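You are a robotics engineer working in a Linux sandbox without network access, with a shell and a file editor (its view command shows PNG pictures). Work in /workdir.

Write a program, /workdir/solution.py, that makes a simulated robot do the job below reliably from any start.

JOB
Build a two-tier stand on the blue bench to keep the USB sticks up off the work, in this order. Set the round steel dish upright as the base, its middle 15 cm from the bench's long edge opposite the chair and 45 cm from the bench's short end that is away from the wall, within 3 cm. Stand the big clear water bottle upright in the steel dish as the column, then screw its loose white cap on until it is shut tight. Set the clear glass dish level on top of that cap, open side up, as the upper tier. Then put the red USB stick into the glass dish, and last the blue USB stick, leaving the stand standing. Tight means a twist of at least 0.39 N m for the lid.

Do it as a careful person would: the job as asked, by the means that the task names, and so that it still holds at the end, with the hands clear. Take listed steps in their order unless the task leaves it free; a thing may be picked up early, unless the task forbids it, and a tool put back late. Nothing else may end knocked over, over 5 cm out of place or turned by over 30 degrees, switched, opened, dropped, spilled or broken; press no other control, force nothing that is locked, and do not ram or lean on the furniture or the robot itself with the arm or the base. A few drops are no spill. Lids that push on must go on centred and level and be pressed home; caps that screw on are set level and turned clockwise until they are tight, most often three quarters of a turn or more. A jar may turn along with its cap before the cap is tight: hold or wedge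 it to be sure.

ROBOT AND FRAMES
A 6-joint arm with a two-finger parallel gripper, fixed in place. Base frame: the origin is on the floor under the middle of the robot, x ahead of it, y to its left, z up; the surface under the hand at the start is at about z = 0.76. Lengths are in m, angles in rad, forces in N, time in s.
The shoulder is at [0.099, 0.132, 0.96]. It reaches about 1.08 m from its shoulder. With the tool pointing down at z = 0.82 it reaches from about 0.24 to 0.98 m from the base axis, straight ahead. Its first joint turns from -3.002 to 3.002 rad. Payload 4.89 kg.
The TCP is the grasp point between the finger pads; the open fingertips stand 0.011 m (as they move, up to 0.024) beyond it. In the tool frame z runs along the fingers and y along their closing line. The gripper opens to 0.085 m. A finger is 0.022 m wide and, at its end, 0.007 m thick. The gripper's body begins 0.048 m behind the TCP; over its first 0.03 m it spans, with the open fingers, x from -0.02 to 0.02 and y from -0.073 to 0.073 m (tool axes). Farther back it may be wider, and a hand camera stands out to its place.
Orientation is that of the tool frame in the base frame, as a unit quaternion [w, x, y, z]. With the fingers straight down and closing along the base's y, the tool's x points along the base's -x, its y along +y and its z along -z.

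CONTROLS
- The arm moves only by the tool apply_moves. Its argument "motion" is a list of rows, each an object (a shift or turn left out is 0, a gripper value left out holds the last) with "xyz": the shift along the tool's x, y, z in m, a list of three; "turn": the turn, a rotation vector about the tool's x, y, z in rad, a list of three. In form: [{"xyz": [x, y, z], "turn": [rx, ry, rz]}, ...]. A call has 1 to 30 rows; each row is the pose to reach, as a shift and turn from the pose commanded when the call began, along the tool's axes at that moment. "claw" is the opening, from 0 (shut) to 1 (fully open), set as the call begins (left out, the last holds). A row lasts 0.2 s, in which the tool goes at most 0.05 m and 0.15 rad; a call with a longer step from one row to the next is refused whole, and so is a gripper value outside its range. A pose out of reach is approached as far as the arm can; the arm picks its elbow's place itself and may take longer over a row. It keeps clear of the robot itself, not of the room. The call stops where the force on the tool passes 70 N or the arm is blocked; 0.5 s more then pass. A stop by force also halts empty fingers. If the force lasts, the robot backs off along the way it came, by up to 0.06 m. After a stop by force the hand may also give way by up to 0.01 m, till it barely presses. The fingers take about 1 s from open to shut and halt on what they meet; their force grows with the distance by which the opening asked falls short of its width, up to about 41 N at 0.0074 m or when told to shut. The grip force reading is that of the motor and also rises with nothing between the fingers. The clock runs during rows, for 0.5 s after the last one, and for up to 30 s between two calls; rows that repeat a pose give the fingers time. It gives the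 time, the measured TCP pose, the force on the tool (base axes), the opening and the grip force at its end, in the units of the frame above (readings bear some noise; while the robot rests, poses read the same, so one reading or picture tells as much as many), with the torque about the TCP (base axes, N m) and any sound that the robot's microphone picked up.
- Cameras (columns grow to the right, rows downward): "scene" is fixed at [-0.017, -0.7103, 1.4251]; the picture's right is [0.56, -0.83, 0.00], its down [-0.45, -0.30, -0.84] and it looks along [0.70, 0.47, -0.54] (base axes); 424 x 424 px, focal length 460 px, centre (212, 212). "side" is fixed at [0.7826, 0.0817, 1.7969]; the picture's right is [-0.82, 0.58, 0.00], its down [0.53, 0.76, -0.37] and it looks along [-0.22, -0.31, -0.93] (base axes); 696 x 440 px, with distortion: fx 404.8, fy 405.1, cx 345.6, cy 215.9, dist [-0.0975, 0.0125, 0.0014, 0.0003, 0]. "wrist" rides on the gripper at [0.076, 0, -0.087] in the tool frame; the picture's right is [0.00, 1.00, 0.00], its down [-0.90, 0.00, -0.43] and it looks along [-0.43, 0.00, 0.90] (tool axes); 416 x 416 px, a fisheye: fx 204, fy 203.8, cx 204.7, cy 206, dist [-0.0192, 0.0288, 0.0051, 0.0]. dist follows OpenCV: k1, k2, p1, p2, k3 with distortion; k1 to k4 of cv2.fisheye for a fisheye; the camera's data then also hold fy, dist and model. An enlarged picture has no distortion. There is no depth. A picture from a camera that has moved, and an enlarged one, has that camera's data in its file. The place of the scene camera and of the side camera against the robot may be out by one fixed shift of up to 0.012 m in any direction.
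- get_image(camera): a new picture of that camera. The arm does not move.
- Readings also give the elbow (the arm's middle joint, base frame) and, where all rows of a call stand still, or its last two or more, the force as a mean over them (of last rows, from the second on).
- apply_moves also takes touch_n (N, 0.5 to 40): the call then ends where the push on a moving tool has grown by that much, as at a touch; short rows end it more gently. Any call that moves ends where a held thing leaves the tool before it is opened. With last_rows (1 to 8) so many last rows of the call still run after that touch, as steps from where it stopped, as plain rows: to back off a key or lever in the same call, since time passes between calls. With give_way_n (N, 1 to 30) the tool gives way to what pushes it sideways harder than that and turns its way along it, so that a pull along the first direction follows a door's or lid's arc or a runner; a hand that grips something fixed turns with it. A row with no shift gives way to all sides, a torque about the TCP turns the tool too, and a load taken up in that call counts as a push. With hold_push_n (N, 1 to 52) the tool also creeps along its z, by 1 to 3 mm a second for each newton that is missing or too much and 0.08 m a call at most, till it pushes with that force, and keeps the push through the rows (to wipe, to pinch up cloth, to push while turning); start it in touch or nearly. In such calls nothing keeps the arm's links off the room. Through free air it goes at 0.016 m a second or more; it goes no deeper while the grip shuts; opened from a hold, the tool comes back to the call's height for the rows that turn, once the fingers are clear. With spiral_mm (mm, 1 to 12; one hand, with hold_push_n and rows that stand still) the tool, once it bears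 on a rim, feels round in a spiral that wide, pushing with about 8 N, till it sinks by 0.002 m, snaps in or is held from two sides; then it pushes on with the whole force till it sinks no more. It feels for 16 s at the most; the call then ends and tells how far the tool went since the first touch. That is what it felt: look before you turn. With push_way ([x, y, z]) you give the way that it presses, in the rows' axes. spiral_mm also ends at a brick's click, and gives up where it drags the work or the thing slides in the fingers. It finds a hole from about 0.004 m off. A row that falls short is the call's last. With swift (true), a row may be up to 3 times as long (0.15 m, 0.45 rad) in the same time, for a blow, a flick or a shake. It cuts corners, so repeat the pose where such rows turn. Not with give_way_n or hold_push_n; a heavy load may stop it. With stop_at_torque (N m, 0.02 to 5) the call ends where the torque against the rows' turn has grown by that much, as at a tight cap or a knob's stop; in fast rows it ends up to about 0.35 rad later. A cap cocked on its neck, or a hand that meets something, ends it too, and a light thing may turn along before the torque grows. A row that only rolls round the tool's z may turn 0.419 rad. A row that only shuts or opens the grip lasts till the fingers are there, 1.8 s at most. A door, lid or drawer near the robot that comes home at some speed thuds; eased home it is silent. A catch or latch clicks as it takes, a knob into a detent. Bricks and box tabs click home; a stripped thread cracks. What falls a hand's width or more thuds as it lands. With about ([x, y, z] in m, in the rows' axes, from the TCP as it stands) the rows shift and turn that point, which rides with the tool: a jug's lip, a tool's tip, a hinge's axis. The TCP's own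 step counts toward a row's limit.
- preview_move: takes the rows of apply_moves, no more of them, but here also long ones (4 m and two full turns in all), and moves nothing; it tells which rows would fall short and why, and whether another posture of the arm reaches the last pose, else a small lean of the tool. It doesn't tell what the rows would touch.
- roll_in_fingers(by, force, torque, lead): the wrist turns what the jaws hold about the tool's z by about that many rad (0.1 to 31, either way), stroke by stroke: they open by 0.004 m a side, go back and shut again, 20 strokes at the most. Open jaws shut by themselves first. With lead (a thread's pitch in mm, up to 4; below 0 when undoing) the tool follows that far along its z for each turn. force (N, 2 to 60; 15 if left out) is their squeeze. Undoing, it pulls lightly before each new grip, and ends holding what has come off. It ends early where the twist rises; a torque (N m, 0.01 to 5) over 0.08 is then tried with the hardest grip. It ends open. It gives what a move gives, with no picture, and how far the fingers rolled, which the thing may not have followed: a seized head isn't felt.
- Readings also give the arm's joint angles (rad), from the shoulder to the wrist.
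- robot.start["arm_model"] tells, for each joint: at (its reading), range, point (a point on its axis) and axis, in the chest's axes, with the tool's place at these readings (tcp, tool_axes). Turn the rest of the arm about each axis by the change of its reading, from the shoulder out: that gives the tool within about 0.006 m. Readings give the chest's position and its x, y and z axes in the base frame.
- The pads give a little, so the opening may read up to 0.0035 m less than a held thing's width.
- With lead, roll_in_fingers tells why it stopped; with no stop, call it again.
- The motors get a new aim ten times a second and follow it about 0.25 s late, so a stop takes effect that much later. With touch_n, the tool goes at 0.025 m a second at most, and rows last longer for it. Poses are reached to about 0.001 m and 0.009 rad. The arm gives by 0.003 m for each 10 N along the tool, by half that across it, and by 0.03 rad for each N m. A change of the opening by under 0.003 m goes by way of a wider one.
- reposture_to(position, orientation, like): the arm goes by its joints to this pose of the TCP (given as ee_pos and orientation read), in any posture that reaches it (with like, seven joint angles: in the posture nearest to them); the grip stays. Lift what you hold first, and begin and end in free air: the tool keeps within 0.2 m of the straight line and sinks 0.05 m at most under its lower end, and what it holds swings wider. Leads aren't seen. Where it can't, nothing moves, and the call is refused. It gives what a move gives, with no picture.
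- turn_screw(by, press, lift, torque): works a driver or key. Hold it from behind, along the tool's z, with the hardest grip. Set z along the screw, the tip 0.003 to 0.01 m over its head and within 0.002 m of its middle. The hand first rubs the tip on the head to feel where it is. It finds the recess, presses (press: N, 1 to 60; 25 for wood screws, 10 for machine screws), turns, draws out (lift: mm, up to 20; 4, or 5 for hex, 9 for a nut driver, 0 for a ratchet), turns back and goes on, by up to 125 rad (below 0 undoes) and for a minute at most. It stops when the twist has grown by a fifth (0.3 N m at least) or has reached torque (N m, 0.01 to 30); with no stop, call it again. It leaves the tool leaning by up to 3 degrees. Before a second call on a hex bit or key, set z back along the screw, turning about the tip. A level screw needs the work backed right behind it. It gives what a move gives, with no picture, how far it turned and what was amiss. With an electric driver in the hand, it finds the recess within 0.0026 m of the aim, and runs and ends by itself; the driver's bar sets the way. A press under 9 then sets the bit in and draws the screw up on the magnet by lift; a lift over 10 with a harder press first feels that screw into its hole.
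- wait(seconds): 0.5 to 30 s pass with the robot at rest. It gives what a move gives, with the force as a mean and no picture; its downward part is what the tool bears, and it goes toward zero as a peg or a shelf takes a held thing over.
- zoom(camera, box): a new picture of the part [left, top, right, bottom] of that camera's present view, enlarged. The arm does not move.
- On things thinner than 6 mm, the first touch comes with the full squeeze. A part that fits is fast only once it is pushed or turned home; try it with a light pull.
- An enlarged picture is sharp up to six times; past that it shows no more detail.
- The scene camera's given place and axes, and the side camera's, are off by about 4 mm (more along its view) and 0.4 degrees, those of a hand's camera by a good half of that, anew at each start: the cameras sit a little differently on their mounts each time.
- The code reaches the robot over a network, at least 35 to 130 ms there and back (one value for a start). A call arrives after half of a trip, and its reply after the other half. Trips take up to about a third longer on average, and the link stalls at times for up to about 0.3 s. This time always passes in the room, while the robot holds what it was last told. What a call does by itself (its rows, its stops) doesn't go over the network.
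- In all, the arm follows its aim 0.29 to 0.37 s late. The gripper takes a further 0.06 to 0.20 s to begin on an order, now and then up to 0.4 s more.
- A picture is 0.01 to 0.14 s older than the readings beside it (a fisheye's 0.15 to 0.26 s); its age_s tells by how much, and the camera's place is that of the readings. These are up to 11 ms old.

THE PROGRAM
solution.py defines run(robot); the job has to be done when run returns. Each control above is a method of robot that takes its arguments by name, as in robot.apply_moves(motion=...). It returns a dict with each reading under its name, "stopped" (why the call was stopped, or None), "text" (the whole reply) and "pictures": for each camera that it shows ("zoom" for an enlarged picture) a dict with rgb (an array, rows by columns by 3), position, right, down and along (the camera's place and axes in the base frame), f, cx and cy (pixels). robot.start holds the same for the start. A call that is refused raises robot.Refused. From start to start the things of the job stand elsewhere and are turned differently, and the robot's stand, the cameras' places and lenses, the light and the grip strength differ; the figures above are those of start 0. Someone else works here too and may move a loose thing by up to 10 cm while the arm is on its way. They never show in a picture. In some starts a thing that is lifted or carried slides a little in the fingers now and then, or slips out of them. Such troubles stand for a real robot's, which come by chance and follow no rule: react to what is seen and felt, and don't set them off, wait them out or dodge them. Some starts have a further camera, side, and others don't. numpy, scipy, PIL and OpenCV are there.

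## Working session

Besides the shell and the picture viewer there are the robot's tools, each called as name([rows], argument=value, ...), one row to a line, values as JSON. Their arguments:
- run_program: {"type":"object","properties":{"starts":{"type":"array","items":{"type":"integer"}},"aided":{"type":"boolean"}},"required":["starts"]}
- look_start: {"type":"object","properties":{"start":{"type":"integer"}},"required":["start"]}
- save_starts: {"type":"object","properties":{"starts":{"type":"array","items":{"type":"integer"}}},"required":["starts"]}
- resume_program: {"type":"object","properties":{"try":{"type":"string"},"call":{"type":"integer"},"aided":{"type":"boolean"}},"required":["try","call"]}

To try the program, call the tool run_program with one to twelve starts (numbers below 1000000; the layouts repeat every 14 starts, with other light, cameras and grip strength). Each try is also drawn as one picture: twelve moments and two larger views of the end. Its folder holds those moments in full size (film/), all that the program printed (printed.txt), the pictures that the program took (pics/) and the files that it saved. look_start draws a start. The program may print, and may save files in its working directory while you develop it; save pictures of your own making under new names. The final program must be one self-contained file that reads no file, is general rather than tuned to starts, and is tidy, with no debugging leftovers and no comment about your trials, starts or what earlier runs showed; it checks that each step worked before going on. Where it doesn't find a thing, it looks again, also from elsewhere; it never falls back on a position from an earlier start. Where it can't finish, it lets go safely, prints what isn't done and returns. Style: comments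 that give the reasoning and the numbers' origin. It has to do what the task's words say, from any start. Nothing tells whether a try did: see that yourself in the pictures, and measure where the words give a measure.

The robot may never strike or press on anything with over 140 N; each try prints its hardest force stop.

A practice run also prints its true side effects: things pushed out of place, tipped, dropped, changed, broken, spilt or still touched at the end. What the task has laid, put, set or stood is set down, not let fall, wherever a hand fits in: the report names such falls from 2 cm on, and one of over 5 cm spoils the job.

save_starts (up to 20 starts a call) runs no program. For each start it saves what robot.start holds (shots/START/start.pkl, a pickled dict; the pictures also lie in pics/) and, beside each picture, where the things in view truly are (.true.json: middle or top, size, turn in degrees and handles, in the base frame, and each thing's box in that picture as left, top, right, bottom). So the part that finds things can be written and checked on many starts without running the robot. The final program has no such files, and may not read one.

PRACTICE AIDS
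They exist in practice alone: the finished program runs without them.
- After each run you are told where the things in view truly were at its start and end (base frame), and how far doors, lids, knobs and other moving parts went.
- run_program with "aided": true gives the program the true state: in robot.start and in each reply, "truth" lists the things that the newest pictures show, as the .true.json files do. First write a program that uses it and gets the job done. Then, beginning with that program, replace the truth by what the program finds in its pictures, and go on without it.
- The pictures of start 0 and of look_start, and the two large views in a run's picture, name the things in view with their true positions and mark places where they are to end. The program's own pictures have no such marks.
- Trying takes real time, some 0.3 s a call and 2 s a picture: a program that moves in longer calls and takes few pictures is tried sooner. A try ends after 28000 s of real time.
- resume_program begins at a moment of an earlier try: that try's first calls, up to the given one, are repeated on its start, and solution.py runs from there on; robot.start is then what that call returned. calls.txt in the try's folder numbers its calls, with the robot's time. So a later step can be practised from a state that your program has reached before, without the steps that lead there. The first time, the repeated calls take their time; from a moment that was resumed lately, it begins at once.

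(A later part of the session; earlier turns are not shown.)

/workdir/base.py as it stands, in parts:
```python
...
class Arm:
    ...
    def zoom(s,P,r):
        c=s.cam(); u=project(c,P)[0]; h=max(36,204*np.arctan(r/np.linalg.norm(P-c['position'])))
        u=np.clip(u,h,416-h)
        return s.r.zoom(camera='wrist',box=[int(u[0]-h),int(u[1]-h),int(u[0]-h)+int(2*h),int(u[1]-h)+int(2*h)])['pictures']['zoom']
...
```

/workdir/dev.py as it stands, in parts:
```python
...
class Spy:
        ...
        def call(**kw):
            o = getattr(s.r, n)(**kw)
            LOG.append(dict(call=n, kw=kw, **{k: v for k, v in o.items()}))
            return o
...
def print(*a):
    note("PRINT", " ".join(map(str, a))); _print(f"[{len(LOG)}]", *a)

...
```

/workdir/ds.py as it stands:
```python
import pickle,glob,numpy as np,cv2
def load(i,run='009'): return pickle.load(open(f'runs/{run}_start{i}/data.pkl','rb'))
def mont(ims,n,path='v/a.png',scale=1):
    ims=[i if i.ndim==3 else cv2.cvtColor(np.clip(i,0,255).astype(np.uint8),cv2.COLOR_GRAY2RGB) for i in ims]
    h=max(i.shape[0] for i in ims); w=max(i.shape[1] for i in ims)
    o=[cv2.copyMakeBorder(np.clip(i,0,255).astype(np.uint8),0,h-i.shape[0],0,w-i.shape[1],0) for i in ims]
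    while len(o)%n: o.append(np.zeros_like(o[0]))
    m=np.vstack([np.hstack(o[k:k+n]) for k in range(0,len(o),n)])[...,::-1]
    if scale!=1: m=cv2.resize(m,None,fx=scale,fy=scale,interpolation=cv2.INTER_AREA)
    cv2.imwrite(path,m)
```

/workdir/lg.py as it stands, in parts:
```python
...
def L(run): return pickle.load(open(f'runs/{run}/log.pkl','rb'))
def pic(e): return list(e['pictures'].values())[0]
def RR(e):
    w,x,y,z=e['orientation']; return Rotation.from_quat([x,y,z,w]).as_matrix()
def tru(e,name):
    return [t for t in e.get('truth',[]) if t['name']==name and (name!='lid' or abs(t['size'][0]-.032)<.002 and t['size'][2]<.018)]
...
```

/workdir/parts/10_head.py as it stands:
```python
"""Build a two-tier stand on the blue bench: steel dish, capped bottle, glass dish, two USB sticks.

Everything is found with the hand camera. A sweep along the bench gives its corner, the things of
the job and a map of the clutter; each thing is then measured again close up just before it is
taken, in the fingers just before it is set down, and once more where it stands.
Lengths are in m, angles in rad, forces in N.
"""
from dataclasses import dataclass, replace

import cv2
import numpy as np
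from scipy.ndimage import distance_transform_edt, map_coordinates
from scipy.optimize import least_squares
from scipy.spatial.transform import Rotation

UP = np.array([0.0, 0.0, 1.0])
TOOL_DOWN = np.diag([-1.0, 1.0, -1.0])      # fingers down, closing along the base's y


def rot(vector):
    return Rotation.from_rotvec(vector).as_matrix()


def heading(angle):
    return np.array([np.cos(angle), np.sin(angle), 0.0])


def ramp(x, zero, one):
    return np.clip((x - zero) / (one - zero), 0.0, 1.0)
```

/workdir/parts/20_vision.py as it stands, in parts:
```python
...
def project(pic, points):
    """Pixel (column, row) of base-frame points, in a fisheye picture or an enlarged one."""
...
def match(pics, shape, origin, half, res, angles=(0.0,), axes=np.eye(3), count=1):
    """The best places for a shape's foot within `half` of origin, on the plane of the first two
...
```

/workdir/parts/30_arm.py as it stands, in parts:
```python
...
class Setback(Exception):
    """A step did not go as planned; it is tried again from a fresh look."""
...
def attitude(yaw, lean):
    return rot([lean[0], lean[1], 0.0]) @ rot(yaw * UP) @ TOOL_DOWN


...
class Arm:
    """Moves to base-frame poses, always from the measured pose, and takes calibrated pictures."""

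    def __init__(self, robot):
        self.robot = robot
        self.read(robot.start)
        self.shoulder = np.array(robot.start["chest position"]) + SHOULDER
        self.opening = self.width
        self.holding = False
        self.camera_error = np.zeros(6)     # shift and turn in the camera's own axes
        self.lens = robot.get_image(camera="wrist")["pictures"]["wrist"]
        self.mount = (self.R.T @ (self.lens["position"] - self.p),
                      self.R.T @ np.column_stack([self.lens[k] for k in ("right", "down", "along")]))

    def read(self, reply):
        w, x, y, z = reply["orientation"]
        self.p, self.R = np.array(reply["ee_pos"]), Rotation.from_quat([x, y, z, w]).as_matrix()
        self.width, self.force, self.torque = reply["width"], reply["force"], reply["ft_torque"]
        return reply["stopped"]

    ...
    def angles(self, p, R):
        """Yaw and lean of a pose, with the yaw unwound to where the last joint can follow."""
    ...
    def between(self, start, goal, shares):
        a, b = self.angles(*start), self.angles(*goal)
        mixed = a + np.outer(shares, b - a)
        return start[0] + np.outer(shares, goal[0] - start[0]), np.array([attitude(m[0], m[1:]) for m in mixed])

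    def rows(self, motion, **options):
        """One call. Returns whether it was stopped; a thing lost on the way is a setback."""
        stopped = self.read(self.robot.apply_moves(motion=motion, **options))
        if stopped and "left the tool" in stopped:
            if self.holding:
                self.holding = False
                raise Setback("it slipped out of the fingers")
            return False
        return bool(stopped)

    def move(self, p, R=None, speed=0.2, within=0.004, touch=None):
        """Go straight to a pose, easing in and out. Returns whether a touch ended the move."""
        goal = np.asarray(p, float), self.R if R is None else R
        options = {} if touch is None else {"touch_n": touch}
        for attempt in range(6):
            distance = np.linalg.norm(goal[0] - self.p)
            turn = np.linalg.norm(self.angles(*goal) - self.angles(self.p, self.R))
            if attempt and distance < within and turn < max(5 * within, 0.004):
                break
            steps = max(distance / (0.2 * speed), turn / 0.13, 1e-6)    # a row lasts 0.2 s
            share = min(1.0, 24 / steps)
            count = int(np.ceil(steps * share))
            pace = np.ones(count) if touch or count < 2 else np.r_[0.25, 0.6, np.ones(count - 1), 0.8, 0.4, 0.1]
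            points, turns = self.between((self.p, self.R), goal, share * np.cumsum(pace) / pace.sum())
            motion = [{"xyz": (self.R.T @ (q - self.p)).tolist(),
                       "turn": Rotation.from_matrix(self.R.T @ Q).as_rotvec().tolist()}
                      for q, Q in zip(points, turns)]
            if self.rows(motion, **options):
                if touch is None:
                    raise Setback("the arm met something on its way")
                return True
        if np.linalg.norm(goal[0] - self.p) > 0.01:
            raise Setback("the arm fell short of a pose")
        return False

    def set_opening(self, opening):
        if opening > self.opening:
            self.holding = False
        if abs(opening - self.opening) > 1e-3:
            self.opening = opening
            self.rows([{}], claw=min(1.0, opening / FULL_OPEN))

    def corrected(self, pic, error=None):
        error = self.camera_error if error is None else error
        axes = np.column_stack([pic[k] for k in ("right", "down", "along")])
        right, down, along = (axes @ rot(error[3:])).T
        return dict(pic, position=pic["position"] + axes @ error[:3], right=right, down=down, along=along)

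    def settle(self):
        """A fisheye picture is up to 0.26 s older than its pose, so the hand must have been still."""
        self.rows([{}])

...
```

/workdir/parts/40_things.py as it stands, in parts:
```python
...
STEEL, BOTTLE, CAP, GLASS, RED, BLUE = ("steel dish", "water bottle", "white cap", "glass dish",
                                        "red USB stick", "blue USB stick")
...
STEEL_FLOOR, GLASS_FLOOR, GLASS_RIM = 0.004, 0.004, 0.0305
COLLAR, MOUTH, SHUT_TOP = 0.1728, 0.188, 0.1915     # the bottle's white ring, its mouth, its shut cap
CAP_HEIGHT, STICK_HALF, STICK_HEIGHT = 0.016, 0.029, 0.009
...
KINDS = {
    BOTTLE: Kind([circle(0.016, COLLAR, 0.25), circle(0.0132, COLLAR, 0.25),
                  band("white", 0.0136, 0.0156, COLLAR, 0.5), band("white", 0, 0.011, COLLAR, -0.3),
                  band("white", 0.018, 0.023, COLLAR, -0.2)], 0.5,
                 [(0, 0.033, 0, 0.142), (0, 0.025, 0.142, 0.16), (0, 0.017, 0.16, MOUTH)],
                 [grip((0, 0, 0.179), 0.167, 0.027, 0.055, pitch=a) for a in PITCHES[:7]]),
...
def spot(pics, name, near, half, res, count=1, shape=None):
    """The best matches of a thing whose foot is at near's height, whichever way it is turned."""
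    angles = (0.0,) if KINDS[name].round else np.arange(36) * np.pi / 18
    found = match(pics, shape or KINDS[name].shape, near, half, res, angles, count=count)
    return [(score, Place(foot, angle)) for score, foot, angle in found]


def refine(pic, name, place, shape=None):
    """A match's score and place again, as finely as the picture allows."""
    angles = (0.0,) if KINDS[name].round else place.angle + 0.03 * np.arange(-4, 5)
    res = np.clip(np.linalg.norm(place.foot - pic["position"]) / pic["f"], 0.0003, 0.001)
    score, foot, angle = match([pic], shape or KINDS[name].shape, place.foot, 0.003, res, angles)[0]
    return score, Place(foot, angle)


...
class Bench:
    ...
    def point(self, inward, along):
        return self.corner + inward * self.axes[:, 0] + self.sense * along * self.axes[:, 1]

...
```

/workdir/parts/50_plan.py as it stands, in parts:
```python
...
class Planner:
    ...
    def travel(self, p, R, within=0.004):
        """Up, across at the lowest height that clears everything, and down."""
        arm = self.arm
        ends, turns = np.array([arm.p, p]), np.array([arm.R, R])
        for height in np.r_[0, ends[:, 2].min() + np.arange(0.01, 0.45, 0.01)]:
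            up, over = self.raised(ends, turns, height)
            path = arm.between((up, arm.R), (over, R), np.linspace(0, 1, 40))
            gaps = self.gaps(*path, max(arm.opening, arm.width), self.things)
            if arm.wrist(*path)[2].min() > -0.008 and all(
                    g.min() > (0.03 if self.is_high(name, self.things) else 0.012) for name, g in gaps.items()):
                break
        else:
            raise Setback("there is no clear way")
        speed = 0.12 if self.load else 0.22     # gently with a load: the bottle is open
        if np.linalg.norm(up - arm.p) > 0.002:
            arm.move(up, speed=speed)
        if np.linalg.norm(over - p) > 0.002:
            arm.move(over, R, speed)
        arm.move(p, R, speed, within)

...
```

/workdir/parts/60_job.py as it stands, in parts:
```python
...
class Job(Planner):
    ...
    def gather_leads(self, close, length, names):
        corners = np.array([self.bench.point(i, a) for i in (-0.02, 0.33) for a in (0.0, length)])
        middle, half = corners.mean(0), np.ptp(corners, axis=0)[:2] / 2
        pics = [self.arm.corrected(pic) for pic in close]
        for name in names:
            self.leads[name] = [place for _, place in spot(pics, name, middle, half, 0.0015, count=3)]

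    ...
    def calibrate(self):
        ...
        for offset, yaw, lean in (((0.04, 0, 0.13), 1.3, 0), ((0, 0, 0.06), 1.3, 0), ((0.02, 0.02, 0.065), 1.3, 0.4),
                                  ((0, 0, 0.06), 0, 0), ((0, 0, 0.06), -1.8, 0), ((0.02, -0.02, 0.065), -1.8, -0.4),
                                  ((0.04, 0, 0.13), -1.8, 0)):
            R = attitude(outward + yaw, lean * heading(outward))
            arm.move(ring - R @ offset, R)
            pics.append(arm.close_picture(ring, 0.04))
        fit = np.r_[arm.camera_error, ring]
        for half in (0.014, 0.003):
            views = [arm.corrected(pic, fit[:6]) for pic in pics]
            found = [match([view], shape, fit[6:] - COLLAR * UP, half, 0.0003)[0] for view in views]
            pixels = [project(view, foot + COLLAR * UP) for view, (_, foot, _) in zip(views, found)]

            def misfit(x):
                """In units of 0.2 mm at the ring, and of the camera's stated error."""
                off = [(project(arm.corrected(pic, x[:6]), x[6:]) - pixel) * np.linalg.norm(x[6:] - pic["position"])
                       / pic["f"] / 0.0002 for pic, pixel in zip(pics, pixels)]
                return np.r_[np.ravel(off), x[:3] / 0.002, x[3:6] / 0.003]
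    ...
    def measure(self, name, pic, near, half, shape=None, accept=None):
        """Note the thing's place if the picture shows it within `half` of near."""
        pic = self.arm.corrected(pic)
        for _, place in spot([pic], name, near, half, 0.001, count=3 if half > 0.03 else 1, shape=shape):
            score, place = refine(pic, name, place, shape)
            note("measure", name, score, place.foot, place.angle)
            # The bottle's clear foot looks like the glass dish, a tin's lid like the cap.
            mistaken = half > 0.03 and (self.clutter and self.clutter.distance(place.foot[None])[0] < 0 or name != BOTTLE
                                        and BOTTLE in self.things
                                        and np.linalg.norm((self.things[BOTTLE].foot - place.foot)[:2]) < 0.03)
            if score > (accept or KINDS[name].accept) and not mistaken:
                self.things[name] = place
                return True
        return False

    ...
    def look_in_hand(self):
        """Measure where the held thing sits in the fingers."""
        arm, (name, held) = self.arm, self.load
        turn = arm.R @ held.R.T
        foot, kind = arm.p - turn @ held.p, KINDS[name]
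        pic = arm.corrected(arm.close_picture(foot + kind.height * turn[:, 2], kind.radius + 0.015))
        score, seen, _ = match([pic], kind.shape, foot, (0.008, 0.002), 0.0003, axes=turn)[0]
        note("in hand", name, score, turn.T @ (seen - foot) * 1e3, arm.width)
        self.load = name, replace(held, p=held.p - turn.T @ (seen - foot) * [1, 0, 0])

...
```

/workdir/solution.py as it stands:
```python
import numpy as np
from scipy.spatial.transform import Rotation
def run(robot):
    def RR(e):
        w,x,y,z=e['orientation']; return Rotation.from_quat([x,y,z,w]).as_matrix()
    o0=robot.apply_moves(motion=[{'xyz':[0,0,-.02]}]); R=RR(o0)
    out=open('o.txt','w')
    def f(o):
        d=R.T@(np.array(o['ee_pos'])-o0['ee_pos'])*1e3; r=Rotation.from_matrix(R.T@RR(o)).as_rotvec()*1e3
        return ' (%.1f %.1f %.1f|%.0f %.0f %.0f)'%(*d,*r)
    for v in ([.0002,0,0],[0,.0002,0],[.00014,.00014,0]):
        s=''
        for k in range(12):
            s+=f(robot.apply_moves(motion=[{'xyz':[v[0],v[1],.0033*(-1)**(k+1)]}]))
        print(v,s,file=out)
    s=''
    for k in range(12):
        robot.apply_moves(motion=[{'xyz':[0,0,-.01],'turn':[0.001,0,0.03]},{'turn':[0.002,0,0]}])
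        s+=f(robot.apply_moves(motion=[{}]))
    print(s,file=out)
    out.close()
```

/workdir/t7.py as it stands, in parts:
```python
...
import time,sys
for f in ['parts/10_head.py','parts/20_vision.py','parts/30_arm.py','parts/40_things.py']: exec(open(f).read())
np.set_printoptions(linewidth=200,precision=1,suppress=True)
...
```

```bash
cd /workdir; cat runs/012*/o.txt
```

```text
[0.0002, 0, 0]  (-0.2 -0.1 -3.2|0 0 0) (-0.1 -0.1 0.0|0 0 0) (-0.1 -0.1 -2.9|0 0 0) (-0.1 -0.1 0.2|0 0 0) (0.8 0.4 -2.8|0 0 0) (1.1 0.1 0.1|0 0 0) (0.8 0.3 -2.9|0 0 0) (0.8 0.1 0.1|0 0 0) (1.8 -0.4 -2.5|-3 -1 0) (1.7 -0.3 0.6|0 0 0) (1.8 -0.4 -2.9|0 0 0) (1.6 -0.3 0.4|0 0 0)
[0, 0.0002, 0]  (1.6 0.6 -2.6|0 0 0) (1.6 0.6 0.3|0 0 0) (1.4 0.6 -2.5|0 0 0) (2.5 0.8 0.4|0 0 0) (2.4 2.0 -2.6|0 0 0) (2.3 1.7 0.3|0 0 0) (2.2 1.9 -2.9|0 0 0) (2.3 1.8 -0.0|0 0 0) (2.1 1.8 -3.0|0 0 0) (2.4 1.8 -0.0|0 0 0) (2.0 2.0 -3.2|0 0 0) (2.4 2.7 0.3|0 0 0)
[0.00014, 0.00014, 0]  (2.2 2.8 -2.5|0 0 0) (2.4 2.5 0.7|0 0 0) (2.1 2.5 -2.4|0 0 0) (2.2 2.6 0.8|0 0 0) (2.5 2.6 -2.3|0 0 0) (2.1 3.5 0.5|0 0 0) (2.2 3.5 -2.5|0 0 0) (2.1 3.5 0.5|0 0 0) (3.3 3.6 -2.9|0 0 0) (2.5 3.5 0.3|0 0 0) (3.2 3.9 -3.1|0 0 0) (2.9 3.5 0.1|0 0 0)
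 (2.7 3.5 -0.2|-0 -0 -4) (2.8 3.5 0.5|0 -0 -2) (3.3 3.0 0.8|0 -0 -2) (3.0 3.0 0.4|1 -7 -8) (2.8 3.3 -0.0|1 -7 -2) (2.5 3.3 0.2|4 -6 -6) (3.2 4.3 0.9|10 -2 -4) (3.1 3.5 0.1|10 -2 -6) (3.1 3.8 0.9|11 -0 -4) (3.3 3.7 0.8|12 2 -0) (3.3 3.6 0.2|15 -6 -6) (3.3 3.7 0.6|15 -6 -4)
```

```bash
cd /workdir; cat parts/*.py > solution.py; cat >> solution.py <<'E'
def run(robot):
    class F:
        start=robot.start
        def __getattr__(s,n): return getattr(robot,n)
    last={}
    def am(**kw):
        o=robot.apply_moves(**kw); last['o']=o; return o
    f=F(); f.apply_moves=am
    arm=Arm(f); out=open('o.txt','w')
    def tr(n): return [t for t in last['o']['truth'] if t['name']==n and (n!='lid' or t['size'][2]<.018 and t['centre'][2]>.9)][0]
    def show(tag):
        o=last['o']; b=tr('distilled water bottle'); l=tr('lid')
        extra=[x for x in o['text'].split('\n') if x.split(':')[0] not in ('t','ee_pos','orientation','force','ft_torque','width','grip_force','joint angles','elbow',"joints allow a turn about the tool's z of",'chest position','chest axes')]
        print(tag,o['t'],o['ee_pos'],o['force'],o['ft_torque'],'B',b['centre'],b['tilt'],'L',l['centre'],l['tilt'],extra,file=out)
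    arm.settle(); show('start'); R=arm.R
    base=np.array([.7088,-.0938,.983]); b0=np.array(tr('distilled water bottle')['centre'])
    for d in ([.0015,0],[0,.002],[-.003,0],[.002,-.002]):
        b=np.array(tr('distilled water bottle')['centre'])-b0
        p=base+[d[0]+b[0],d[1]+b[1],0]
        arm.move(p+.005*UP,R,.03); arm.move(p,R,.03); arm.move(p-.02*UP,R,.005,touch=2); show(f'touch {d}')
        arm.rows([{}]*3,hold_push_n=8,spiral_mm=4); show('spiral')
        arm.move(arm.p+.02*UP,R,.02); show('up')
    out.close()
E
```

```text
(no output)
```

resume_program(try="010_start0", call=186, aided=true)

```text
start 0: the program ran to its end; ended at 374 s after 24 calls; force stops 0; side effects: water bottle/cap is still touched; picture: runs/013_start0/film.png
truly, at the start (base frame, m): steel parts dish middle [0.713, -0.139, 0.768], turned -83.0 degrees; bare bench strip top [0.69, -0.6, 0.76], turned 90.0 degrees; distilled water bottle middle [0.764, 0.024, 0.854], turned -66.0 degrees; glass dish middle [0.616, -0.594, 0.775], turned -82.0 degrees; lid middle [0.67, 0.17, 0.768], turned 90.0 degrees; usb stick middle [0.682, 0.089, 0.764], turned -91.0 degrees; usb stick middle [0.79, -0.262, 0.764], turned 78.0 degrees
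truly, at the end (base frame, m): steel parts dish middle [0.706, -0.096, 0.768], turned -83.0 degrees; bare bench strip top [0.69, -0.6, 0.76], turned 90.0 degrees; distilled water bottle middle [0.705, -0.096, 0.858], turned -80.0 degrees; glass dish middle [0.616, -0.594, 0.775], turned -82.0 degrees; lid middle [0.707, -0.097, 0.98], turned -61.0 degrees; usb stick middle [0.682, 0.089, 0.764], turned -91.0 degrees; usb stick middle [0.79, -0.262, 0.764], turned 78.0 degrees; solder reel middle [0.88, -0.02, 0.772], turned 90.0 degrees; lid middle [0.87, -0.335, 0.878], turned 100.0 degrees; battery tester middle [0.925, -0.15, 0.767], turned 90.0 degrees; soldering station plug middle [0.875, 0.11, 0.794], turned 90.0 degrees; battery test button middle [0.959, -0.119, 0.775], slid to -0.0 (shut 0.0, open 0.002); alcohol bottle middle [0.87, -0.335, 0.821], turned 100.0 degrees; soldering station cord middle [0.958, 0.109, 0.781]; soldering iron rest middle [1.055, -0.035, 0.784], turned 90.0 degrees; charging pad plug middle [0.875, 0.25, 0.794], turned 90.0 degrees
truly, parts that move: battery test button slides from 0 (shut) to 2 (open) mm: -0 at the start, -0 to -0 on the way, -0 at the end
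```

```bash
cd /workdir; cat runs/013*/o.txt
```

```text
start 267.1 [0.7094, -0.0933, 0.9988] [0.0, -0.3, -0.3] [-0.01, 0.03, -0.03] B [0.71, -0.093, 0.858] 0 L [0.71, -0.094, 0.981] 0 ['mean force: [-0.15, -0.08, -0.18]']
touch [0.0015, 0] 272.4 [0.7101, -0.0936, 0.9774] [0.4, 0.4, 1.1] [0.01, 0.01, -0.03] B [0.71, -0.093, 0.858] 0 L [0.711, -0.094, 0.96] 0 ["stopped in row 9: the force on the tool changed by as much as was asked; the commanded pose now lies on the row's line, as far along as the tool got"]
spiral 290.4 [0.7108, -0.0934, 0.9683] [-1.1, -0.7, 9.6] [-0.11, 0.03, -0.03] B [0.711, -0.094, 0.858] 1 L [0.712, -0.094, 0.95] 1 ['mean force: [-0.29, 0.18, 7.73]', 'the tool went since the first touch: [0.0007, -0.0001, 0.0003]']
up 293.2 [0.7112, -0.0931, 0.9851] [-0.6, 0.7, -0.5] [0.0, 0.02, 0.01] B [0.709, -0.094, 0.858] 0 L [0.712, -0.094, 0.967] 0 []
touch [0, 0.002] 299.1 [0.7081, -0.0923, 0.9683] [-0.2, -0.8, -0.4] [0.03, 0.01, -0.01] B [0.708, -0.092, 0.858] 0 L [0.709, -0.093, 0.95] 0 ["stopped in row 17: the force on the tool changed by as much as was asked; the commanded pose now lies on the row's line, as far along as the tool got"]
spiral 316.6 [0.7078, -0.0927, 0.9679] [1.6, 1.9, 7.4] [0.24, -0.41, 0.04] B [0.709, -0.093, 0.858] 0 L [0.709, -0.093, 0.95] 1 ['mean force: [-0.17, 0.37, 7.91]', 'the tool went since the first touch: [-0.0003, -0.0005, -0.0004]']
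up 321.3 [0.7079, -0.0922, 0.9878] [-0.3, 0.6, 0.1] [-0.02, 0.01, 0.01] B [0.705, -0.096, 0.858] 0 L [0.708, -0.093, 0.97] 2 []
touch [-0.003, 0] 326.6 [0.7011, -0.097, 0.9779] [-0.1, -0.5, 1.1] [0.02, -0.01, 0.01] B [0.705, -0.096, 0.858] 0 L [0.702, -0.098, 0.96] 1 ["stopped in row 8: the force on the tool changed by as much as was asked; the commanded pose now lies on the row's line, as far along as the tool got"]
spiral 343.9 [0.7007, -0.0967, 0.9776] [0.5, -0.5, 8.3] [0.05, -0.12, -0.02] B [0.705, -0.096, 0.858] 0 L [0.702, -0.097, 0.96] 1 ['mean force: [0.01, 0.21, 7.83]', 'the tool went since the first touch: [-0.0003, -0.0001, -0.0001]']
up 346.7 [0.7005, -0.0967, 0.9944] [-0.2, 0.5, 0.1] [0.0, 0.0, 0.0] B [0.705, -0.096, 0.858] 0 L [0.701, -0.097, 0.977] 1 []
touch [0.002, -0.002] 351.9 [0.706, -0.0983, 0.9779] [0.4, 0.3, 1.1] [0.0, 0.01, 0.01] B [0.705, -0.096, 0.858] 0 L [0.707, -0.099, 0.96] 1 ["stopped in row 8: the force on the tool changed by as much as was asked; the commanded pose now lies on the row's line, as far along as the tool got"]
spiral 369.2 [0.7062, -0.0968, 0.9779] [-0.7, -0.1, 7.7] [0.07, -0.01, 0.01] B [0.706, -0.095, 0.858] 1 L [0.707, -0.097, 0.96] 1 ['mean force: [0.02, 0.31, 7.91]', 'the tool went since the first touch: [0.0003, 0.0015, 0.0]']
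up 374.1 [0.7063, -0.0967, 0.9976] [-0.3, -0.1, -0.5] [0.0, -0.03, 0.01] B [0.705, -0.096, 0.858] 0 L [0.707, -0.097, 0.98] 1 []
```

```bash
cd /workdir; cat > t9.py <<'E'
from lg import *
D=L('010_start0')['log']
for name,a,b,sel in (('lid',175,243,0),('glass dish',335,359,0),('usb stick',386,409,0),('usb stick',436,457,0),('distilled water bottle',128,149,0),('steel parts dish',99,109,0)):
    print(name)
    last=None
    for k in range(a,b):
        e=D[k]
        if e['call']!='apply_moves': continue
        ts=tru(e,name)
        if not ts: continue
        t=min(ts,key=lambda t:np.linalg.norm(np.array(t['centre'])-e['ee_pos']))
        R=RR(e); d=(np.array(t['centre'])-e['ee_pos'])*1e3; yaw=round(np.degrees(np.arctan2(R[1,0],R[0,0]))/5)*5
        if last and last[0]!=yaw: print('  toolx az',last[0],len(last[1]),np.mean(last[1],0).round(1),(last[2].T@np.mean(last[1],0)).round(1),last[3],last[4]); last=None
        last=last or [yaw,[],R,0,0]; last[1].append(d); last[3]=t['tilt']; last[4]=e['width']
    print('  toolx az',last[0],len(last[1]),np.mean(last[1],0).round(1),(last[2].T@np.mean(last[1],0)).round(1),last[3],last[4])
print([t for t in D[20]['truth'] if t['name'] in('usb stick','lid','glass dish')][:3])
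E
python t9.py
```

```text
lid
  toolx az 105 3 [ -0.9   0.8 -17.9] [ 1.1 -0.7 17.9] 0 0.0316
  toolx az -75 1 [  0.   -0.6 -18.3] [ 0.5  0.1 18.3] 0 0.0316
  toolx az -45 61 [  0.9  -0.9 -17.7] [ 1.2  0.  17.7] 0 0.0316
  toolx az 45 1 [  0.7   0.8 -17.1] [ 1.  -0.2 17.1] 0 0.0316
glass dish
  toolx az 120 8 [-0.1  0.1 -6.8] [ 0.1 -0.   6.8] 0 0.0682
  toolx az 150 14 [-0.3  0.1 -6.9] [ 0.3 -0.1  6.9] 1 0.0682
usb stick
  toolx az 90 8 [  0.1   0.9 -20.8] [ 0.9 -0.1 20.8] 0 0.0182
  toolx az 120 13 [ -4.8   8.1 -18.9] [ 0.5 -0.2 21.1] 25 0.0182
usb stick
  toolx az 75 3 [  0.4   0.1 -21.1] [ 0.2  0.3 21.1] 1 0.0181
  toolx az 90 5 [ -0.2   0.2 -21.2] [ 0.3 -0.4 21.2] 1 0.0181
  toolx az -160 11 [  8.6   3.  -19.4] [ 0.  -0.2 21.4] 25 0.0181
distilled water bottle
  toolx az 165 3 [ -1.6   0.3 -96.7] [ 1.4 -0.1 96.7] 0 0.027
  toolx az 135 3 [ -1.   -0.3 -96.6] [ 1.2 -0.6 96.6] 1 0.027
  toolx az 150 13 [ -1.4   0.8 -96.3] [ 1.1 -0.7 96.3] 0 0.027
steel parts dish
  toolx az 135 10 [ 32.1  32.2 -20.8] [ 0.3 34.4 36.3] 2 0.0052
[{'name': 'glass dish', 'centre': [0.616, -0.594, 0.775], 'size': [0.07, 0.068, 0.03], 'yaw': -82.0, 'tilt': 0, 'foot_top_z': [0.76, 0.79]}, {'name': 'lid', 'centre': [0.67, 0.17, 0.768], 'size': [0.032, 0.032, 0.016], 'yaw': 90.0, 'tilt': 0, 'foot_top_z': [0.76, 0.776]}, {'name': 'usb stick', 'centre': [0.682, 0.089, 0.764], 'size': [0.058, 0.018, 0.009], 'yaw': -91.0, 'tilt': 0, 'foot_top_z': [0.76, 0.769]}]
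```

```bash
cd /workdir; cat > t9.py <<'E'
from lg import *
import ds
D=L('010_start0')['log']
prev=None
for k,e in enumerate(D):
    if e['call']=='apply_moves': prev=e
    elif prev is not None and k%3==0:
        p=pic(e); R=RR(prev); C=np.column_stack([p[a] for a in ('right','down','along')])
        print(k,e['call'],(R.T@(p['position']-prev['ee_pos'])*1e3).round(1),(Rotation.from_matrix(R.T@C).as_rotvec()*1e3).round(1),round(np.degrees(np.arctan2(R[1,0],R[0,0]))),p['position'])
for i in range(6):
    E=ds.load(i)
    print(i,[ (e['R'].T@(e['pic']['position']-e['p'])*1e3).round(1) for e in E['pics'] if e['tag']=='ring'][1::2])
E
python t9.py
```

```text
3 zoom [ 74.4  -0.3 -87.5] [-348.2 -347.2 1541.3] 180 [0.7211 0.1001 1.1604]
15 get_image [ 74.   -0.1 -87.7] [-347.7 -348.  1541.1] -180 [0.7047 0.0725 1.0997]
18 zoom [ 74.2   0.  -87.9] [-347.7 -348.2 1541. ] -180 [ 0.7068 -0.1078  1.1012]
30 get_image [ 74.1  -0.  -87.8] [-347.8 -346.6 1541.5] -179 [ 0.6683 -0.4376  1.0973]
33 zoom [ 74.3  -0.  -87.2] [-348.7 -348.4 1544. ] -178 [ 0.6387 -0.5764  1.085 ]
120 zoom [ 74.    0.2 -87.7] [-347.2 -346.3 1540.6] 165 [0.6951 0.0435 1.1092]
135 zoom [ 74.3   0.8 -87.7] [-348.4 -348.4 1542.5] 135 [ 0.7209 -0.1048  1.0777]
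159 zoom [ 74.   -0.2 -87.7] [-348.6 -347.1 1542.9] 180 [0.673  0.1689 1.0107]
183 zoom [ 76.7  -1.  -87.8] [-351.2 -347.7 1542. ] -45 [ 0.7198 -0.1032  1.0862]
249 zoom [ 76.1   1.5 -87.6] [-349.2 -349.4 1541.1] 75 [ 0.7119 -0.0967  1.0363]
285 zoom [ 74.5   0.9 -87.9] [-346.4 -347.4 1540.9] 135 [ 0.7126 -0.0957  1.0361]
369 zoom [ 74.3  -0.1 -87.6] [-347.9 -347.6 1541.2] 180 [0.6847 0.0892 1.0112]
414 zoom [ 74.4   0.9 -87.9] [-346.4 -347.6 1540.1] 150 [ 0.7141 -0.0894  1.0488]
423 zoom [ 75.9   1.7 -87.7] [-346.4 -350.8 1542.7] 78 [ 0.8107 -0.1878  0.9426]
444 zoom [ 75.7   1.8 -87.8] [-346.3 -349.5 1543.3] 90 [ 0.7139 -0.095   1.1237]
462 zoom [ 74.2   0.5 -87.7] [-346.2 -347.  1542.7] 165 [ 0.7145 -0.0892  1.0576]
0 [array([ 74. ,  -0.4, -87.9]), array([ 75.4,  -1.5, -87.8]), array([ 76.1,   1.4, -87.6])]
1 [array([ 76.8,   1.4, -87.7]), array([ 74.8,   1.1, -87.9]), array([ 76.4,  -1.2, -87.8])]
2 [array([ 74.5,  -0.2, -87.6]), array([ 75.6,  -0.9, -87.6]), array([ 76. ,   1. , -87.8])]
3 [array([ 74.6,  -0.9, -87.9]), array([ 76.3,  -1.5, -87.6]), array([ 75.1,   1.6, -87.6])]
4 [array([ 75.2,  -0.6, -87.7]), array([ 76.3,  -0.7, -87.2]), array([ 75.3,   0.5, -87.3])]
5 [array([ 77.1,   0.8, -88.1]), array([ 75.4,   1.7, -87.8]), array([ 76.1,  -1.5, -87.9])]
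```

```bash
cd /workdir; cat > t9.py <<'E'
from lg import *
import ds
from scipy.optimize import least_squares
rv=Rotation.from_rotvec
for i in range(12):
    E=[e for e in ds.load(i)['pics']]
    Cs=[np.column_stack([e['pic'][a] for a in ('right','down','along')]) for e in E]
    def res(x): return np.ravel([Rotation.from_matrix((rv(x[:3]).as_matrix()@e['R']@rv(x[3:6]).as_matrix()).T@C).as_rotvec() for e,C in zip(E,Cs)])
    o=least_squares(res,np.r_[0,0,0,-.348,-.347,1.541])
    def res2(x): return np.ravel([e['p']+x[:3]+e['R']@x[3:]-e['pic']['position'] for e in E])
    o2=least_squares(res2,np.zeros(6))
    print(i,(o.x*1e3).round(1),(o.fun.std()*1e3).round(2),(o2.x*1e3).round(1),(o2.fun.std()*1e3).round(2))
print(E[3]['pic']['right'],E[3]['pic']['along'])
X=pickle.load(open('cal009.pkl','rb'))
for i in X: print(i,(X[i][:6]*1e3).round(1),((X[i][6:8]-ds.load(i)['T']['distilled water bottle']['centre'][:2])*1e3).round(1),((X[i][8]-.76)*1e3).round(1))
E
python t9.py
```

```text
0 [   0.2    1.4   -0.8 -349.4 -348.2 1541. ] 0.71 [  1.6  -0.1   0.8  75.7  -0.  -86.9] 0.15
1 [  -0.5   -0.4   -1.3 -349.4 -347.9 1540.9] 0.72 [ -1.    1.2   0.7  75.8  -0.1 -87. ] 0.17
2 [   1.6   -1.    -0.4 -348.6 -348.9 1542.1] 0.7 [  0.9  -0.1   0.5  75.7   0.  -86.9] 0.21
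3 [   0.8   -0.8    0.2 -348.6 -349.5 1544.3] 0.71 [  1.3  -0.9   0.9  75.8   0.1 -86.8] 0.15
4 [  -1.6    1.8   -0.9 -349.2 -348.2 1542. ] 0.77 [  0.7  -0.8   0.3  75.8  -0.  -87.2] 0.16
5 [   0.3   -0.8    0.9 -348.8 -349.7 1544.3] 0.79 [ -1.4   0.6   0.5  75.7   0.1 -87.1] 0.17
6 [  -0.5   -0.1   -1.  -349.3 -348.8 1541.4] 0.63 [ -0.9  -1.    0.7  75.6   0.  -86.9] 0.17
7 [   1.2    1.2    0.8 -348.6 -349.1 1542.6] 0.68 [ -0.9   1.    0.7  75.7   0.1 -87.1] 0.21
8 [  -2.4   -0.7   -2.3 -348.6 -348.6 1540.9] 0.77 [ -1.1   0.8   0.9  75.7  -0.1 -86.9] 0.17
9 [  -0.8   -0.1   -0.1 -349.  -348.9 1541.3] 0.72 [ -0.3  -1.    0.7  75.7  -0.  -86.7] 0.13
10 [   1.     0.9   -0.9 -349.1 -348.1 1540.4] 0.78 [ -0.7   1.3   1.4  75.8   0.1 -86.3] 0.18
11 [  -1.     1.6    2.3 -348.6 -349.2 1544.8] 0.66 [  1.    0.6   0.   75.6   0.  -87.5] 0.16
[-0.0003  1.     -0.0004] [ 0.429  -0.0002 -0.9033]
0 [ 0.8 -1.4 -2.3  1.1  1.1 -0.4] [1.4 0.3] 172.7
1 [ 0.2  2.3  3.7 -1.4  1.9  1.1] [-0.9  1.5] 172.9
2 [-0.7 -1.1  5.1  1.4  0.  -0.3] [1.2 0.2] 172.6
3 [-1.1  2.   6.  -1.2 -0.4 -1.2] [ 1.4 -0.8] 173.2
4 [ 1.7  0.5  1.6 -1.   2.7  3.2] [ 0.2 -0.8] 172.7
5 [-0.5  2.3 -1.3  0.1 -1.3 -0.8] [-1.2  1.1] 172.7
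6 [ 0.8 -0.2  3.9 -0.8 -1.2 -1.2] [-0.8 -0.7] 172.8
7 [-1.5 -0.8 -2.7 -0.7  0.8  0.4] [-1.   1.4] 173.1
8 [ 0.6  0.8 -2.  -0.4 -1.6 -0.2] [-1.1  0.6] 172.5
9 [ 1.  -1.5  0.3  1.2  0.6  1.3] [-0.3 -0.8] 172.5
10 [-0.   1.9  2.3 -2.2  0.9 -0.9] [-0.9  1.8] 173.5
11 [-1.4 -0.8  5.7 -1.3 -1.2 -2.2] [0.7 0.8] 172.5
```

```bash
cd /workdir; python - <<'E'
s=open('parts/30_arm.py').read()
a=s.index("    def corrected(self")
s=s[:a]+'''    def placed(self, pic, error=None):
        """The picture with the camera's pose worked out from the tool's. The pose that comes with a
        picture is a mm or two off in the base frame, which no calibration of the mount takes out."""
        error = self.camera_error if error is None else error
        (p, R), (offset, axes) = pic["tool"], self.mount
        right, down, along = (R @ axes @ rot(error[3:])).T
        return dict(pic, position=p + R @ (offset + axes @ error[:3]), right=right, down=down, along=along)

    def settle(self):
        """A fisheye picture is up to 0.26 s older than its pose, so the hand must have been still."""
        self.rows([{}])

    def wide_picture(self):
        self.settle()
        pic = self.robot.get_image(camera="wrist")["pictures"]["wrist"]
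        return self.placed(dict(pic, tool=(self.p, self.R), free_rows=226))     # below that, the fingers

    def close_picture(self, point, radius):
        """An enlarged picture of the ball of that radius round a point."""
        self.settle()
        lens = self.placed(dict(self.lens, tool=(self.p, self.R)))
        size = lens["rgb"].shape[0]
        half = lens["f"] * np.arctan(radius / np.linalg.norm(point - lens["position"]))
        half = int(np.clip(half, size / 12, size / 3))      # sharp up to six times
        u, v = np.clip(project(lens, point), half, size - half).astype(int).tolist()
        pic = self.robot.zoom(camera="wrist", box=[u - half, v - half, u + half, v + half])["pictures"]["zoom"]
        return self.placed(dict(pic, tool=lens["tool"]))
'''
open('parts/30_arm.py','w').write(s)
E
cat > t9.py <<'E'
from ds import *
for f in ['parts/10_head.py','parts/20_vision.py','parts/30_arm.py','parts/40_things.py']: exec(open(f).read())
np.set_printoptions(linewidth=200,precision=1,suppress=True)
NM={STEEL:'steel parts dish',BOTTLE:'distilled water bottle',CAP:'lid',GLASS:'glass dish',RED:'u0',BLUE:'u1'}
for i in range(12):
    D=load(i); T=D['T']; arm=Arm.__new__(Arm); e=[e for e in D['pics'] if e['tag']=='plain'][0]
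    arm.mount=(e['R'].T@(e['pic']['position']-e['p']),e['R'].T@np.column_stack([e['pic'][k] for k in('right','down','along')]))
    z=[e for e in D['pics'] if e['tag']=='survey'][0]
    if i==0: print(z['pic']['along'],e['pic']['along'],z['pic']['cx'],z['pic']['cy'])
    P=lambda e: dict(e['pic'],tool=(e['p'],e['R']))
    pics=[P(e) for e in D['pics'] if e['tag']=='ring']; c=np.r_[T[NM[BOTTLE]]['centre'][:2],.76]
    fit=np.r_[np.zeros(6),c+COLLAR*UP]; shape=KINDS[BOTTLE].shape
    for half in (.01,.003):
        views=[arm.placed(p,fit[:6]) for p in pics]
        found=[match([v],shape,fit[6:]-COLLAR*UP,half,.0003)[0] for v in views]
        pixels=[project(v,f+COLLAR*UP) for v,(_,f,_) in zip(views,found)]
        def misfit(x):
            off=[(project(arm.placed(p,x[:6]),x[6:])-u)*np.linalg.norm(x[6:]-p['position'])/p['f']/.0002 for p,u in zip(pics,pixels)]
            return np.r_[np.ravel(off),x[:3]/.003,x[3:6]/.004]
        r=least_squares(misfit,fit,x_scale=.001); fit=r.x
    arm.camera_error=fit[:6]; s=f'{i} {(fit[6:]-c)*1e3} res {abs(r.fun[:-6]).max()*.2:.2f} '
    for e in D['pics']:
        for n,m in NM.items():
            if e['tag']==m:
                c=np.r_[T[m]['centre'][:2],.76]; q=arm.placed(P(e)); sc,pl=refine(q,n,spot([q],n,c,.01,.001)[0][1]); s+=f' {n[:2]}{(pl.foot-c)[:2]*1e3}'
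    print(s)
E
python t9.py
```

```text
[ 0.4  0.  -0.9] [ 0.4  0.  -0.9] 209.5 380.8
0 [ -0.    0.3 172.5] res 0.16  st[0. 1.] st[-0.4  0.4] gl[1.  1.1] gl[-0.2  0.4] wh[0.1 1.1] wh[-0.7  0.5] re[0.2 0.9] bl[-1.2  1.1]
1 [  0.    0.3 172.4] res 0.21  st[-0.2  0.6] st[-0.5  0.6] gl[0.6 0.5] gl[0.2 0.2] wh[0.  0.2] wh[-0.3  0.2] re[-0.2  0.5] re[0.1 0.2] bl[0.2 0.4] bl[1. 0.]
2 [  0.1   0.1 171.7] res 0.19  st[-0.3  0.5] st[-0.7  0.1] gl[ 0.7 -0.7] gl[-0.4 -0.1] wh[-0.3  0.5] re[-0.1  0.3] bl[-0.9  1. ] bl[ 0.4 -0.5]
3 [ -0.   -0.  172.2] res 0.17  st[ 0.2 -0. ] gl[0.2 0.5] gl[-0.1  0.3] wh[0.  0.3] re[0.4 0.2] re[0.3 0.1] bl[-0.3 -0.1]
4 [ -0.    0.3 172.5] res 0.24  st[-0.8  1.1] st[-0.1  0.2] gl[-1.1  1. ] gl[-0.5  1.4] wh[-0.6  0.4] re[-0.7  0.4] bl[-1.  -0.3] bl[0.4 0.3]
5 [  0.    0.4 172.3] res 0.14  st[-0.1  0.1] st[-0.1  0.5] gl[0.2 0.7] gl[0.3 0.5] wh[-0.3  0. ] wh[-0.4  0.3] re[0.2 0.3] bl[ 0.3 -0. ]
6 [  0.    0.4 172.1] res 0.22  st[-0.3  0.8] st[-0.2  0.4] gl[-0.4  0.7] gl[-0.3  0.3] wh[-0.4  0.6] wh[-0.7  0.5] re[-0.5  0.3] bl[-1.3  0.4]
7 [  0.1   0.2 172.6] res 0.25  st[0.6 0.6] st[0.2 0.1] gl[0.8 0.2] gl[0.7 0.2] wh[0.5 0.2] re[0.7 0.4] bl[-0.4  1.2] bl[1.1 0.2]
8 [ -0.    0.2 171.5] res 0.10  st[-0.5  0.1] gl[-0.1  0.6] gl[-0.8 -0. ] wh[-0.8  0.4] wh[-1.   0.3] re[-0.2  0.2] re[-0.4  0.3] bl[-1.  -0.6]
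9 [  0.    0.2 172.1] res 0.16  st[-0.1  0.6] st[-0.   0.3] gl[0.2 0.4] wh[0.2 0.7] re[0.1 0.4] bl[-2.   0.2]
10 [ -0.1   0.2 171.7] res 0.17  st[-0.2  1. ] st[-0.5  0.4] gl[0.4 0.7] gl[-0.2  0.3] wh[-0.1  0.4] re[-0.3  0.6] bl[0.1 0.4] bl[0.4 0.3]
11 [ -0.    0.4 172.2] res 0.25  st[ 0.1 -0. ] st[-0.2  0.6] gl[-0.1 -0.3] wh[-0.3  0.3] re[-0.2  0.3] bl[0.4 1.3] bl[0.9 0.4]
```

```bash
cd /workdir; python - <<'E'
s=open('parts/30_arm.py').read()
a=s.index("    def rows(self"); b=s.index("    def set_opening")
s=s[:a]+'''    def rows(self, motion, **options):
        """One call. Returns whether it was stopped; a thing lost on the way is a setback."""
        stopped = self.read(self.robot.apply_moves(motion=motion, **options))
        # Rows count from the commanded pose, which the arm rounds to about 1 mm and half a degree.
        # So it is tracked here, and only drawn a little toward each reading.
        p, R = self.aim
        p, R = p + R @ motion[-1].get("xyz", np.zeros(3)), R @ rot(motion[-1].get("turn", np.zeros(3)))
        off = Rotation.from_matrix(self.R @ R.T).as_rotvec()
        trust = 1.0 if np.linalg.norm(self.p - p) > 0.0015 or np.linalg.norm(off) > 0.015 else 0.3
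        self.aim = p + trust * (self.p - p), rot(trust * off) @ R
        if stopped and "left the tool" in stopped:
            if self.holding:
                self.holding = False
                raise Setback("it slipped out of the fingers")
            return False
        return bool(stopped)

    def move(self, p, R=None, speed=0.2, touch=None):
        """Go straight to a pose, easing in and out. Returns whether a touch ended the move."""
        goal = np.asarray(p, float), self.aim[1] if R is None else R
        options = {} if touch is None else {"touch_n": touch}
        for attempt in range(6):
            here, axes = self.aim
            distance = np.linalg.norm(goal[0] - here)
            turn = np.linalg.norm(self.angles(*goal) - self.angles(here, axes))
            if attempt and distance < 0.0015 and turn < 0.015:
                break
            steps = max(distance / (0.2 * speed), turn / 0.13, 1e-6)    # a row lasts 0.2 s
            share = min(1.0, 24 / steps)
            count = int(np.ceil(steps * share))
            pace = np.ones(count) if touch or count < 2 else np.r_[0.25, 0.6, np.ones(count - 1), 0.8, 0.4, 0.1]
            points, turns = self.between(self.aim, goal, share * np.cumsum(pace) / pace.sum())
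            motion = [{"xyz": (axes.T @ (q - here)).tolist(), "turn": Rotation.from_matrix(axes.T @ Q).as_rotvec().tolist()}
                      for q, Q in zip(points, turns)]
            if self.rows(motion, **options):
                if touch is None:
                    raise Setback("the arm met something on its way")
                return True
        if np.linalg.norm(goal[0] - self.p) > 0.01:
            raise Setback("the arm fell short of a pose")
        return False

'''+s[b:]
s=s.replace("        self.read(robot.start)\n","        self.read(robot.start)\n        self.aim = self.p, self.R\n")
s=s.replace("Moves to base-frame poses, always from the measured pose, and takes","Moves to base-frame poses and takes")
s=s.replace('self.width, self.force, self.torque = reply["width"], reply["force"], reply["ft_torque"]','self.width, self.force, self.torque = reply["width"], np.array(reply["force"]), np.array(reply["ft_torque"])')
open('parts/30_arm.py','w').write(s)
import re
for f in ('parts/50_plan.py','parts/60_job.py'):
    s=open(f).read()
    s=re.sub(r", within=[0-9.]+","",s).replace(", speed, within)",", speed)")
    s=s.replace("arm.corrected(pic, ","arm.placed(pic, ").replace("self.arm.corrected(pic) for","self.arm.placed(pic) for").replace("        pic = self.arm.corrected(pic)\n","").replace("arm.corrected(arm.close_picture(foot + kind.height * turn[:, 2], kind.radius + 0.015))","arm.close_picture(foot + kind.height * turn[:, 2], kind.radius + 0.015)")
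    open(f,'w').write(s)
s=open('parts/40_things.py').read().replace("0.1728, 0.188","0.1722, 0.188"); open('parts/40_things.py','w').write(s)
E
grep -n "corrected\|within" parts/*.py
cat parts/*.py > solution.py; cat >> solution.py <<'E'
def run(robot):
    class F:
        start=robot.start
        def __getattr__(s,n): return getattr(robot,n)
    last={}
    def am(**kw):
        o=robot.apply_moves(**kw); last['o']=o; return o
    f=F(); f.apply_moves=am
    arm=Arm(f); out=open('o.txt','w')
    def tr(n): return [t for t in last['o']['truth'] if t['name']==n and (n!='lid' or t['size'][2]<.018 and t['centre'][2]>.9)][0]
    def show(tag):
        o=last['o']; b=tr('distilled water bottle'); l=tr('lid'); s=tr('steel parts dish')
        print(tag,(np.array(o['ee_pos'])*1e3).round(1),o['force'],o['ft_torque'],o['width'],'B',b['centre'][:2],b['tilt'],'L',l['centre'][:2],'yaw',l['yaw'],(l['yaw']-b['yaw'])%360,s['yaw'],(o['stopped'] or '')[:30],file=out)
    arm.settle(); arm.move(arm.p+.01*UP)
    for w,az in ((.018,0.),(.020,1.),(.022,0.),(.020,0.)):
        l=np.array(tr('lid')['centre']); p=np.array([l[0],l[1]+.0003,.9794]); R=attitude(az+.2,(0,0))
        arm.move(p+.02*UP,R); arm.set_opening(.03); arm.set_opening(w); arm.move(p-.01*UP,R,.01,touch=3); show(f'touch {w}')
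        def step(turn,want):
            F=arm.R.T@arm.force
            d=np.array([F[0]/9000,F[1]/9000,np.clip((want+F[2])/2200,-.004,.008)])
            n=4
            arm.rows([{'xyz':(d*i/n).tolist(),'turn':[0,0,turn*i/n]} for i in range(1,n+1)]); 
        for k in range(5): step(0,63); show('push')
        for k in range(6): step(.15,63); show('turn')
        for k in range(8):
            if arm.force[2]<2.5: break
            step(0,0) if False else arm.rows([{'xyz':[0,0,-.0004*arm.force[2]*i/4]} for i in range(1,5)])
        arm.move(arm.p+.02*UP,speed=.04); show('up')
    out.close()
E
```

```text
parts/20_vision.py:137:    """The best places for a shape's foot within `half` of origin, on the plane of the first two
parts/60_job.py:105:        """Note the thing's place if the picture shows it within `half` of near."""
```

resume_program(try="010_start0", call=245, aided=true)

```text
start 0: the program ran to its end; ended at 477 s after 77 calls; force stops 0; side effects: none; picture: runs/014_start0/film.png
truly, at the start (base frame, m): steel parts dish middle [0.713, -0.139, 0.768], turned -83.0 degrees; bare bench strip top [0.69, -0.6, 0.76], turned 90.0 degrees; distilled water bottle middle [0.764, 0.024, 0.854], turned -66.0 degrees; glass dish middle [0.616, -0.594, 0.775], turned -82.0 degrees; lid middle [0.67, 0.17, 0.768], turned 90.0 degrees; usb stick middle [0.682, 0.089, 0.764], turned -91.0 degrees; usb stick middle [0.79, -0.262, 0.764], turned 78.0 degrees
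truly, at the end (base frame, m): steel parts dish middle [0.712, -0.096, 0.768], turned -94.0 degrees; bare bench strip top [0.69, -0.6, 0.76], turned 90.0 degrees; distilled water bottle middle [0.715, -0.097, 0.858], turned 85.0 degrees; glass dish middle [0.616, -0.594, 0.775], turned -82.0 degrees; lid middle [0.715, -0.097, 0.947], turned -168.0 degrees; usb stick middle [0.682, 0.089, 0.764], turned -91.0 degrees; usb stick middle [0.79, -0.262, 0.764], turned 78.0 degrees; solder reel middle [0.88, -0.02, 0.772], turned 90.0 degrees; lid middle [0.87, -0.335, 0.878], turned 100.0 degrees; battery tester middle [0.925, -0.15, 0.767], turned 90.0 degrees; soldering station plug middle [0.875, 0.11, 0.794], turned 90.0 degrees; battery test button middle [0.959, -0.119, 0.775], slid to -0.0 (shut 0.0, open 0.002); alcohol bottle middle [0.87, -0.335, 0.821], turned 100.0 degrees; soldering station cord middle [0.958, 0.109, 0.781]; soldering iron rest middle [1.055, -0.035, 0.784], turned 90.0 degrees; soldering iron middle [1.055, -0.035, 0.796], turned 90.0 degrees
truly, parts that move: battery test button slides from 0 (shut) to 2 (open) mm: -0 at the start, -0 to -0 on the way, -0 at the end
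```

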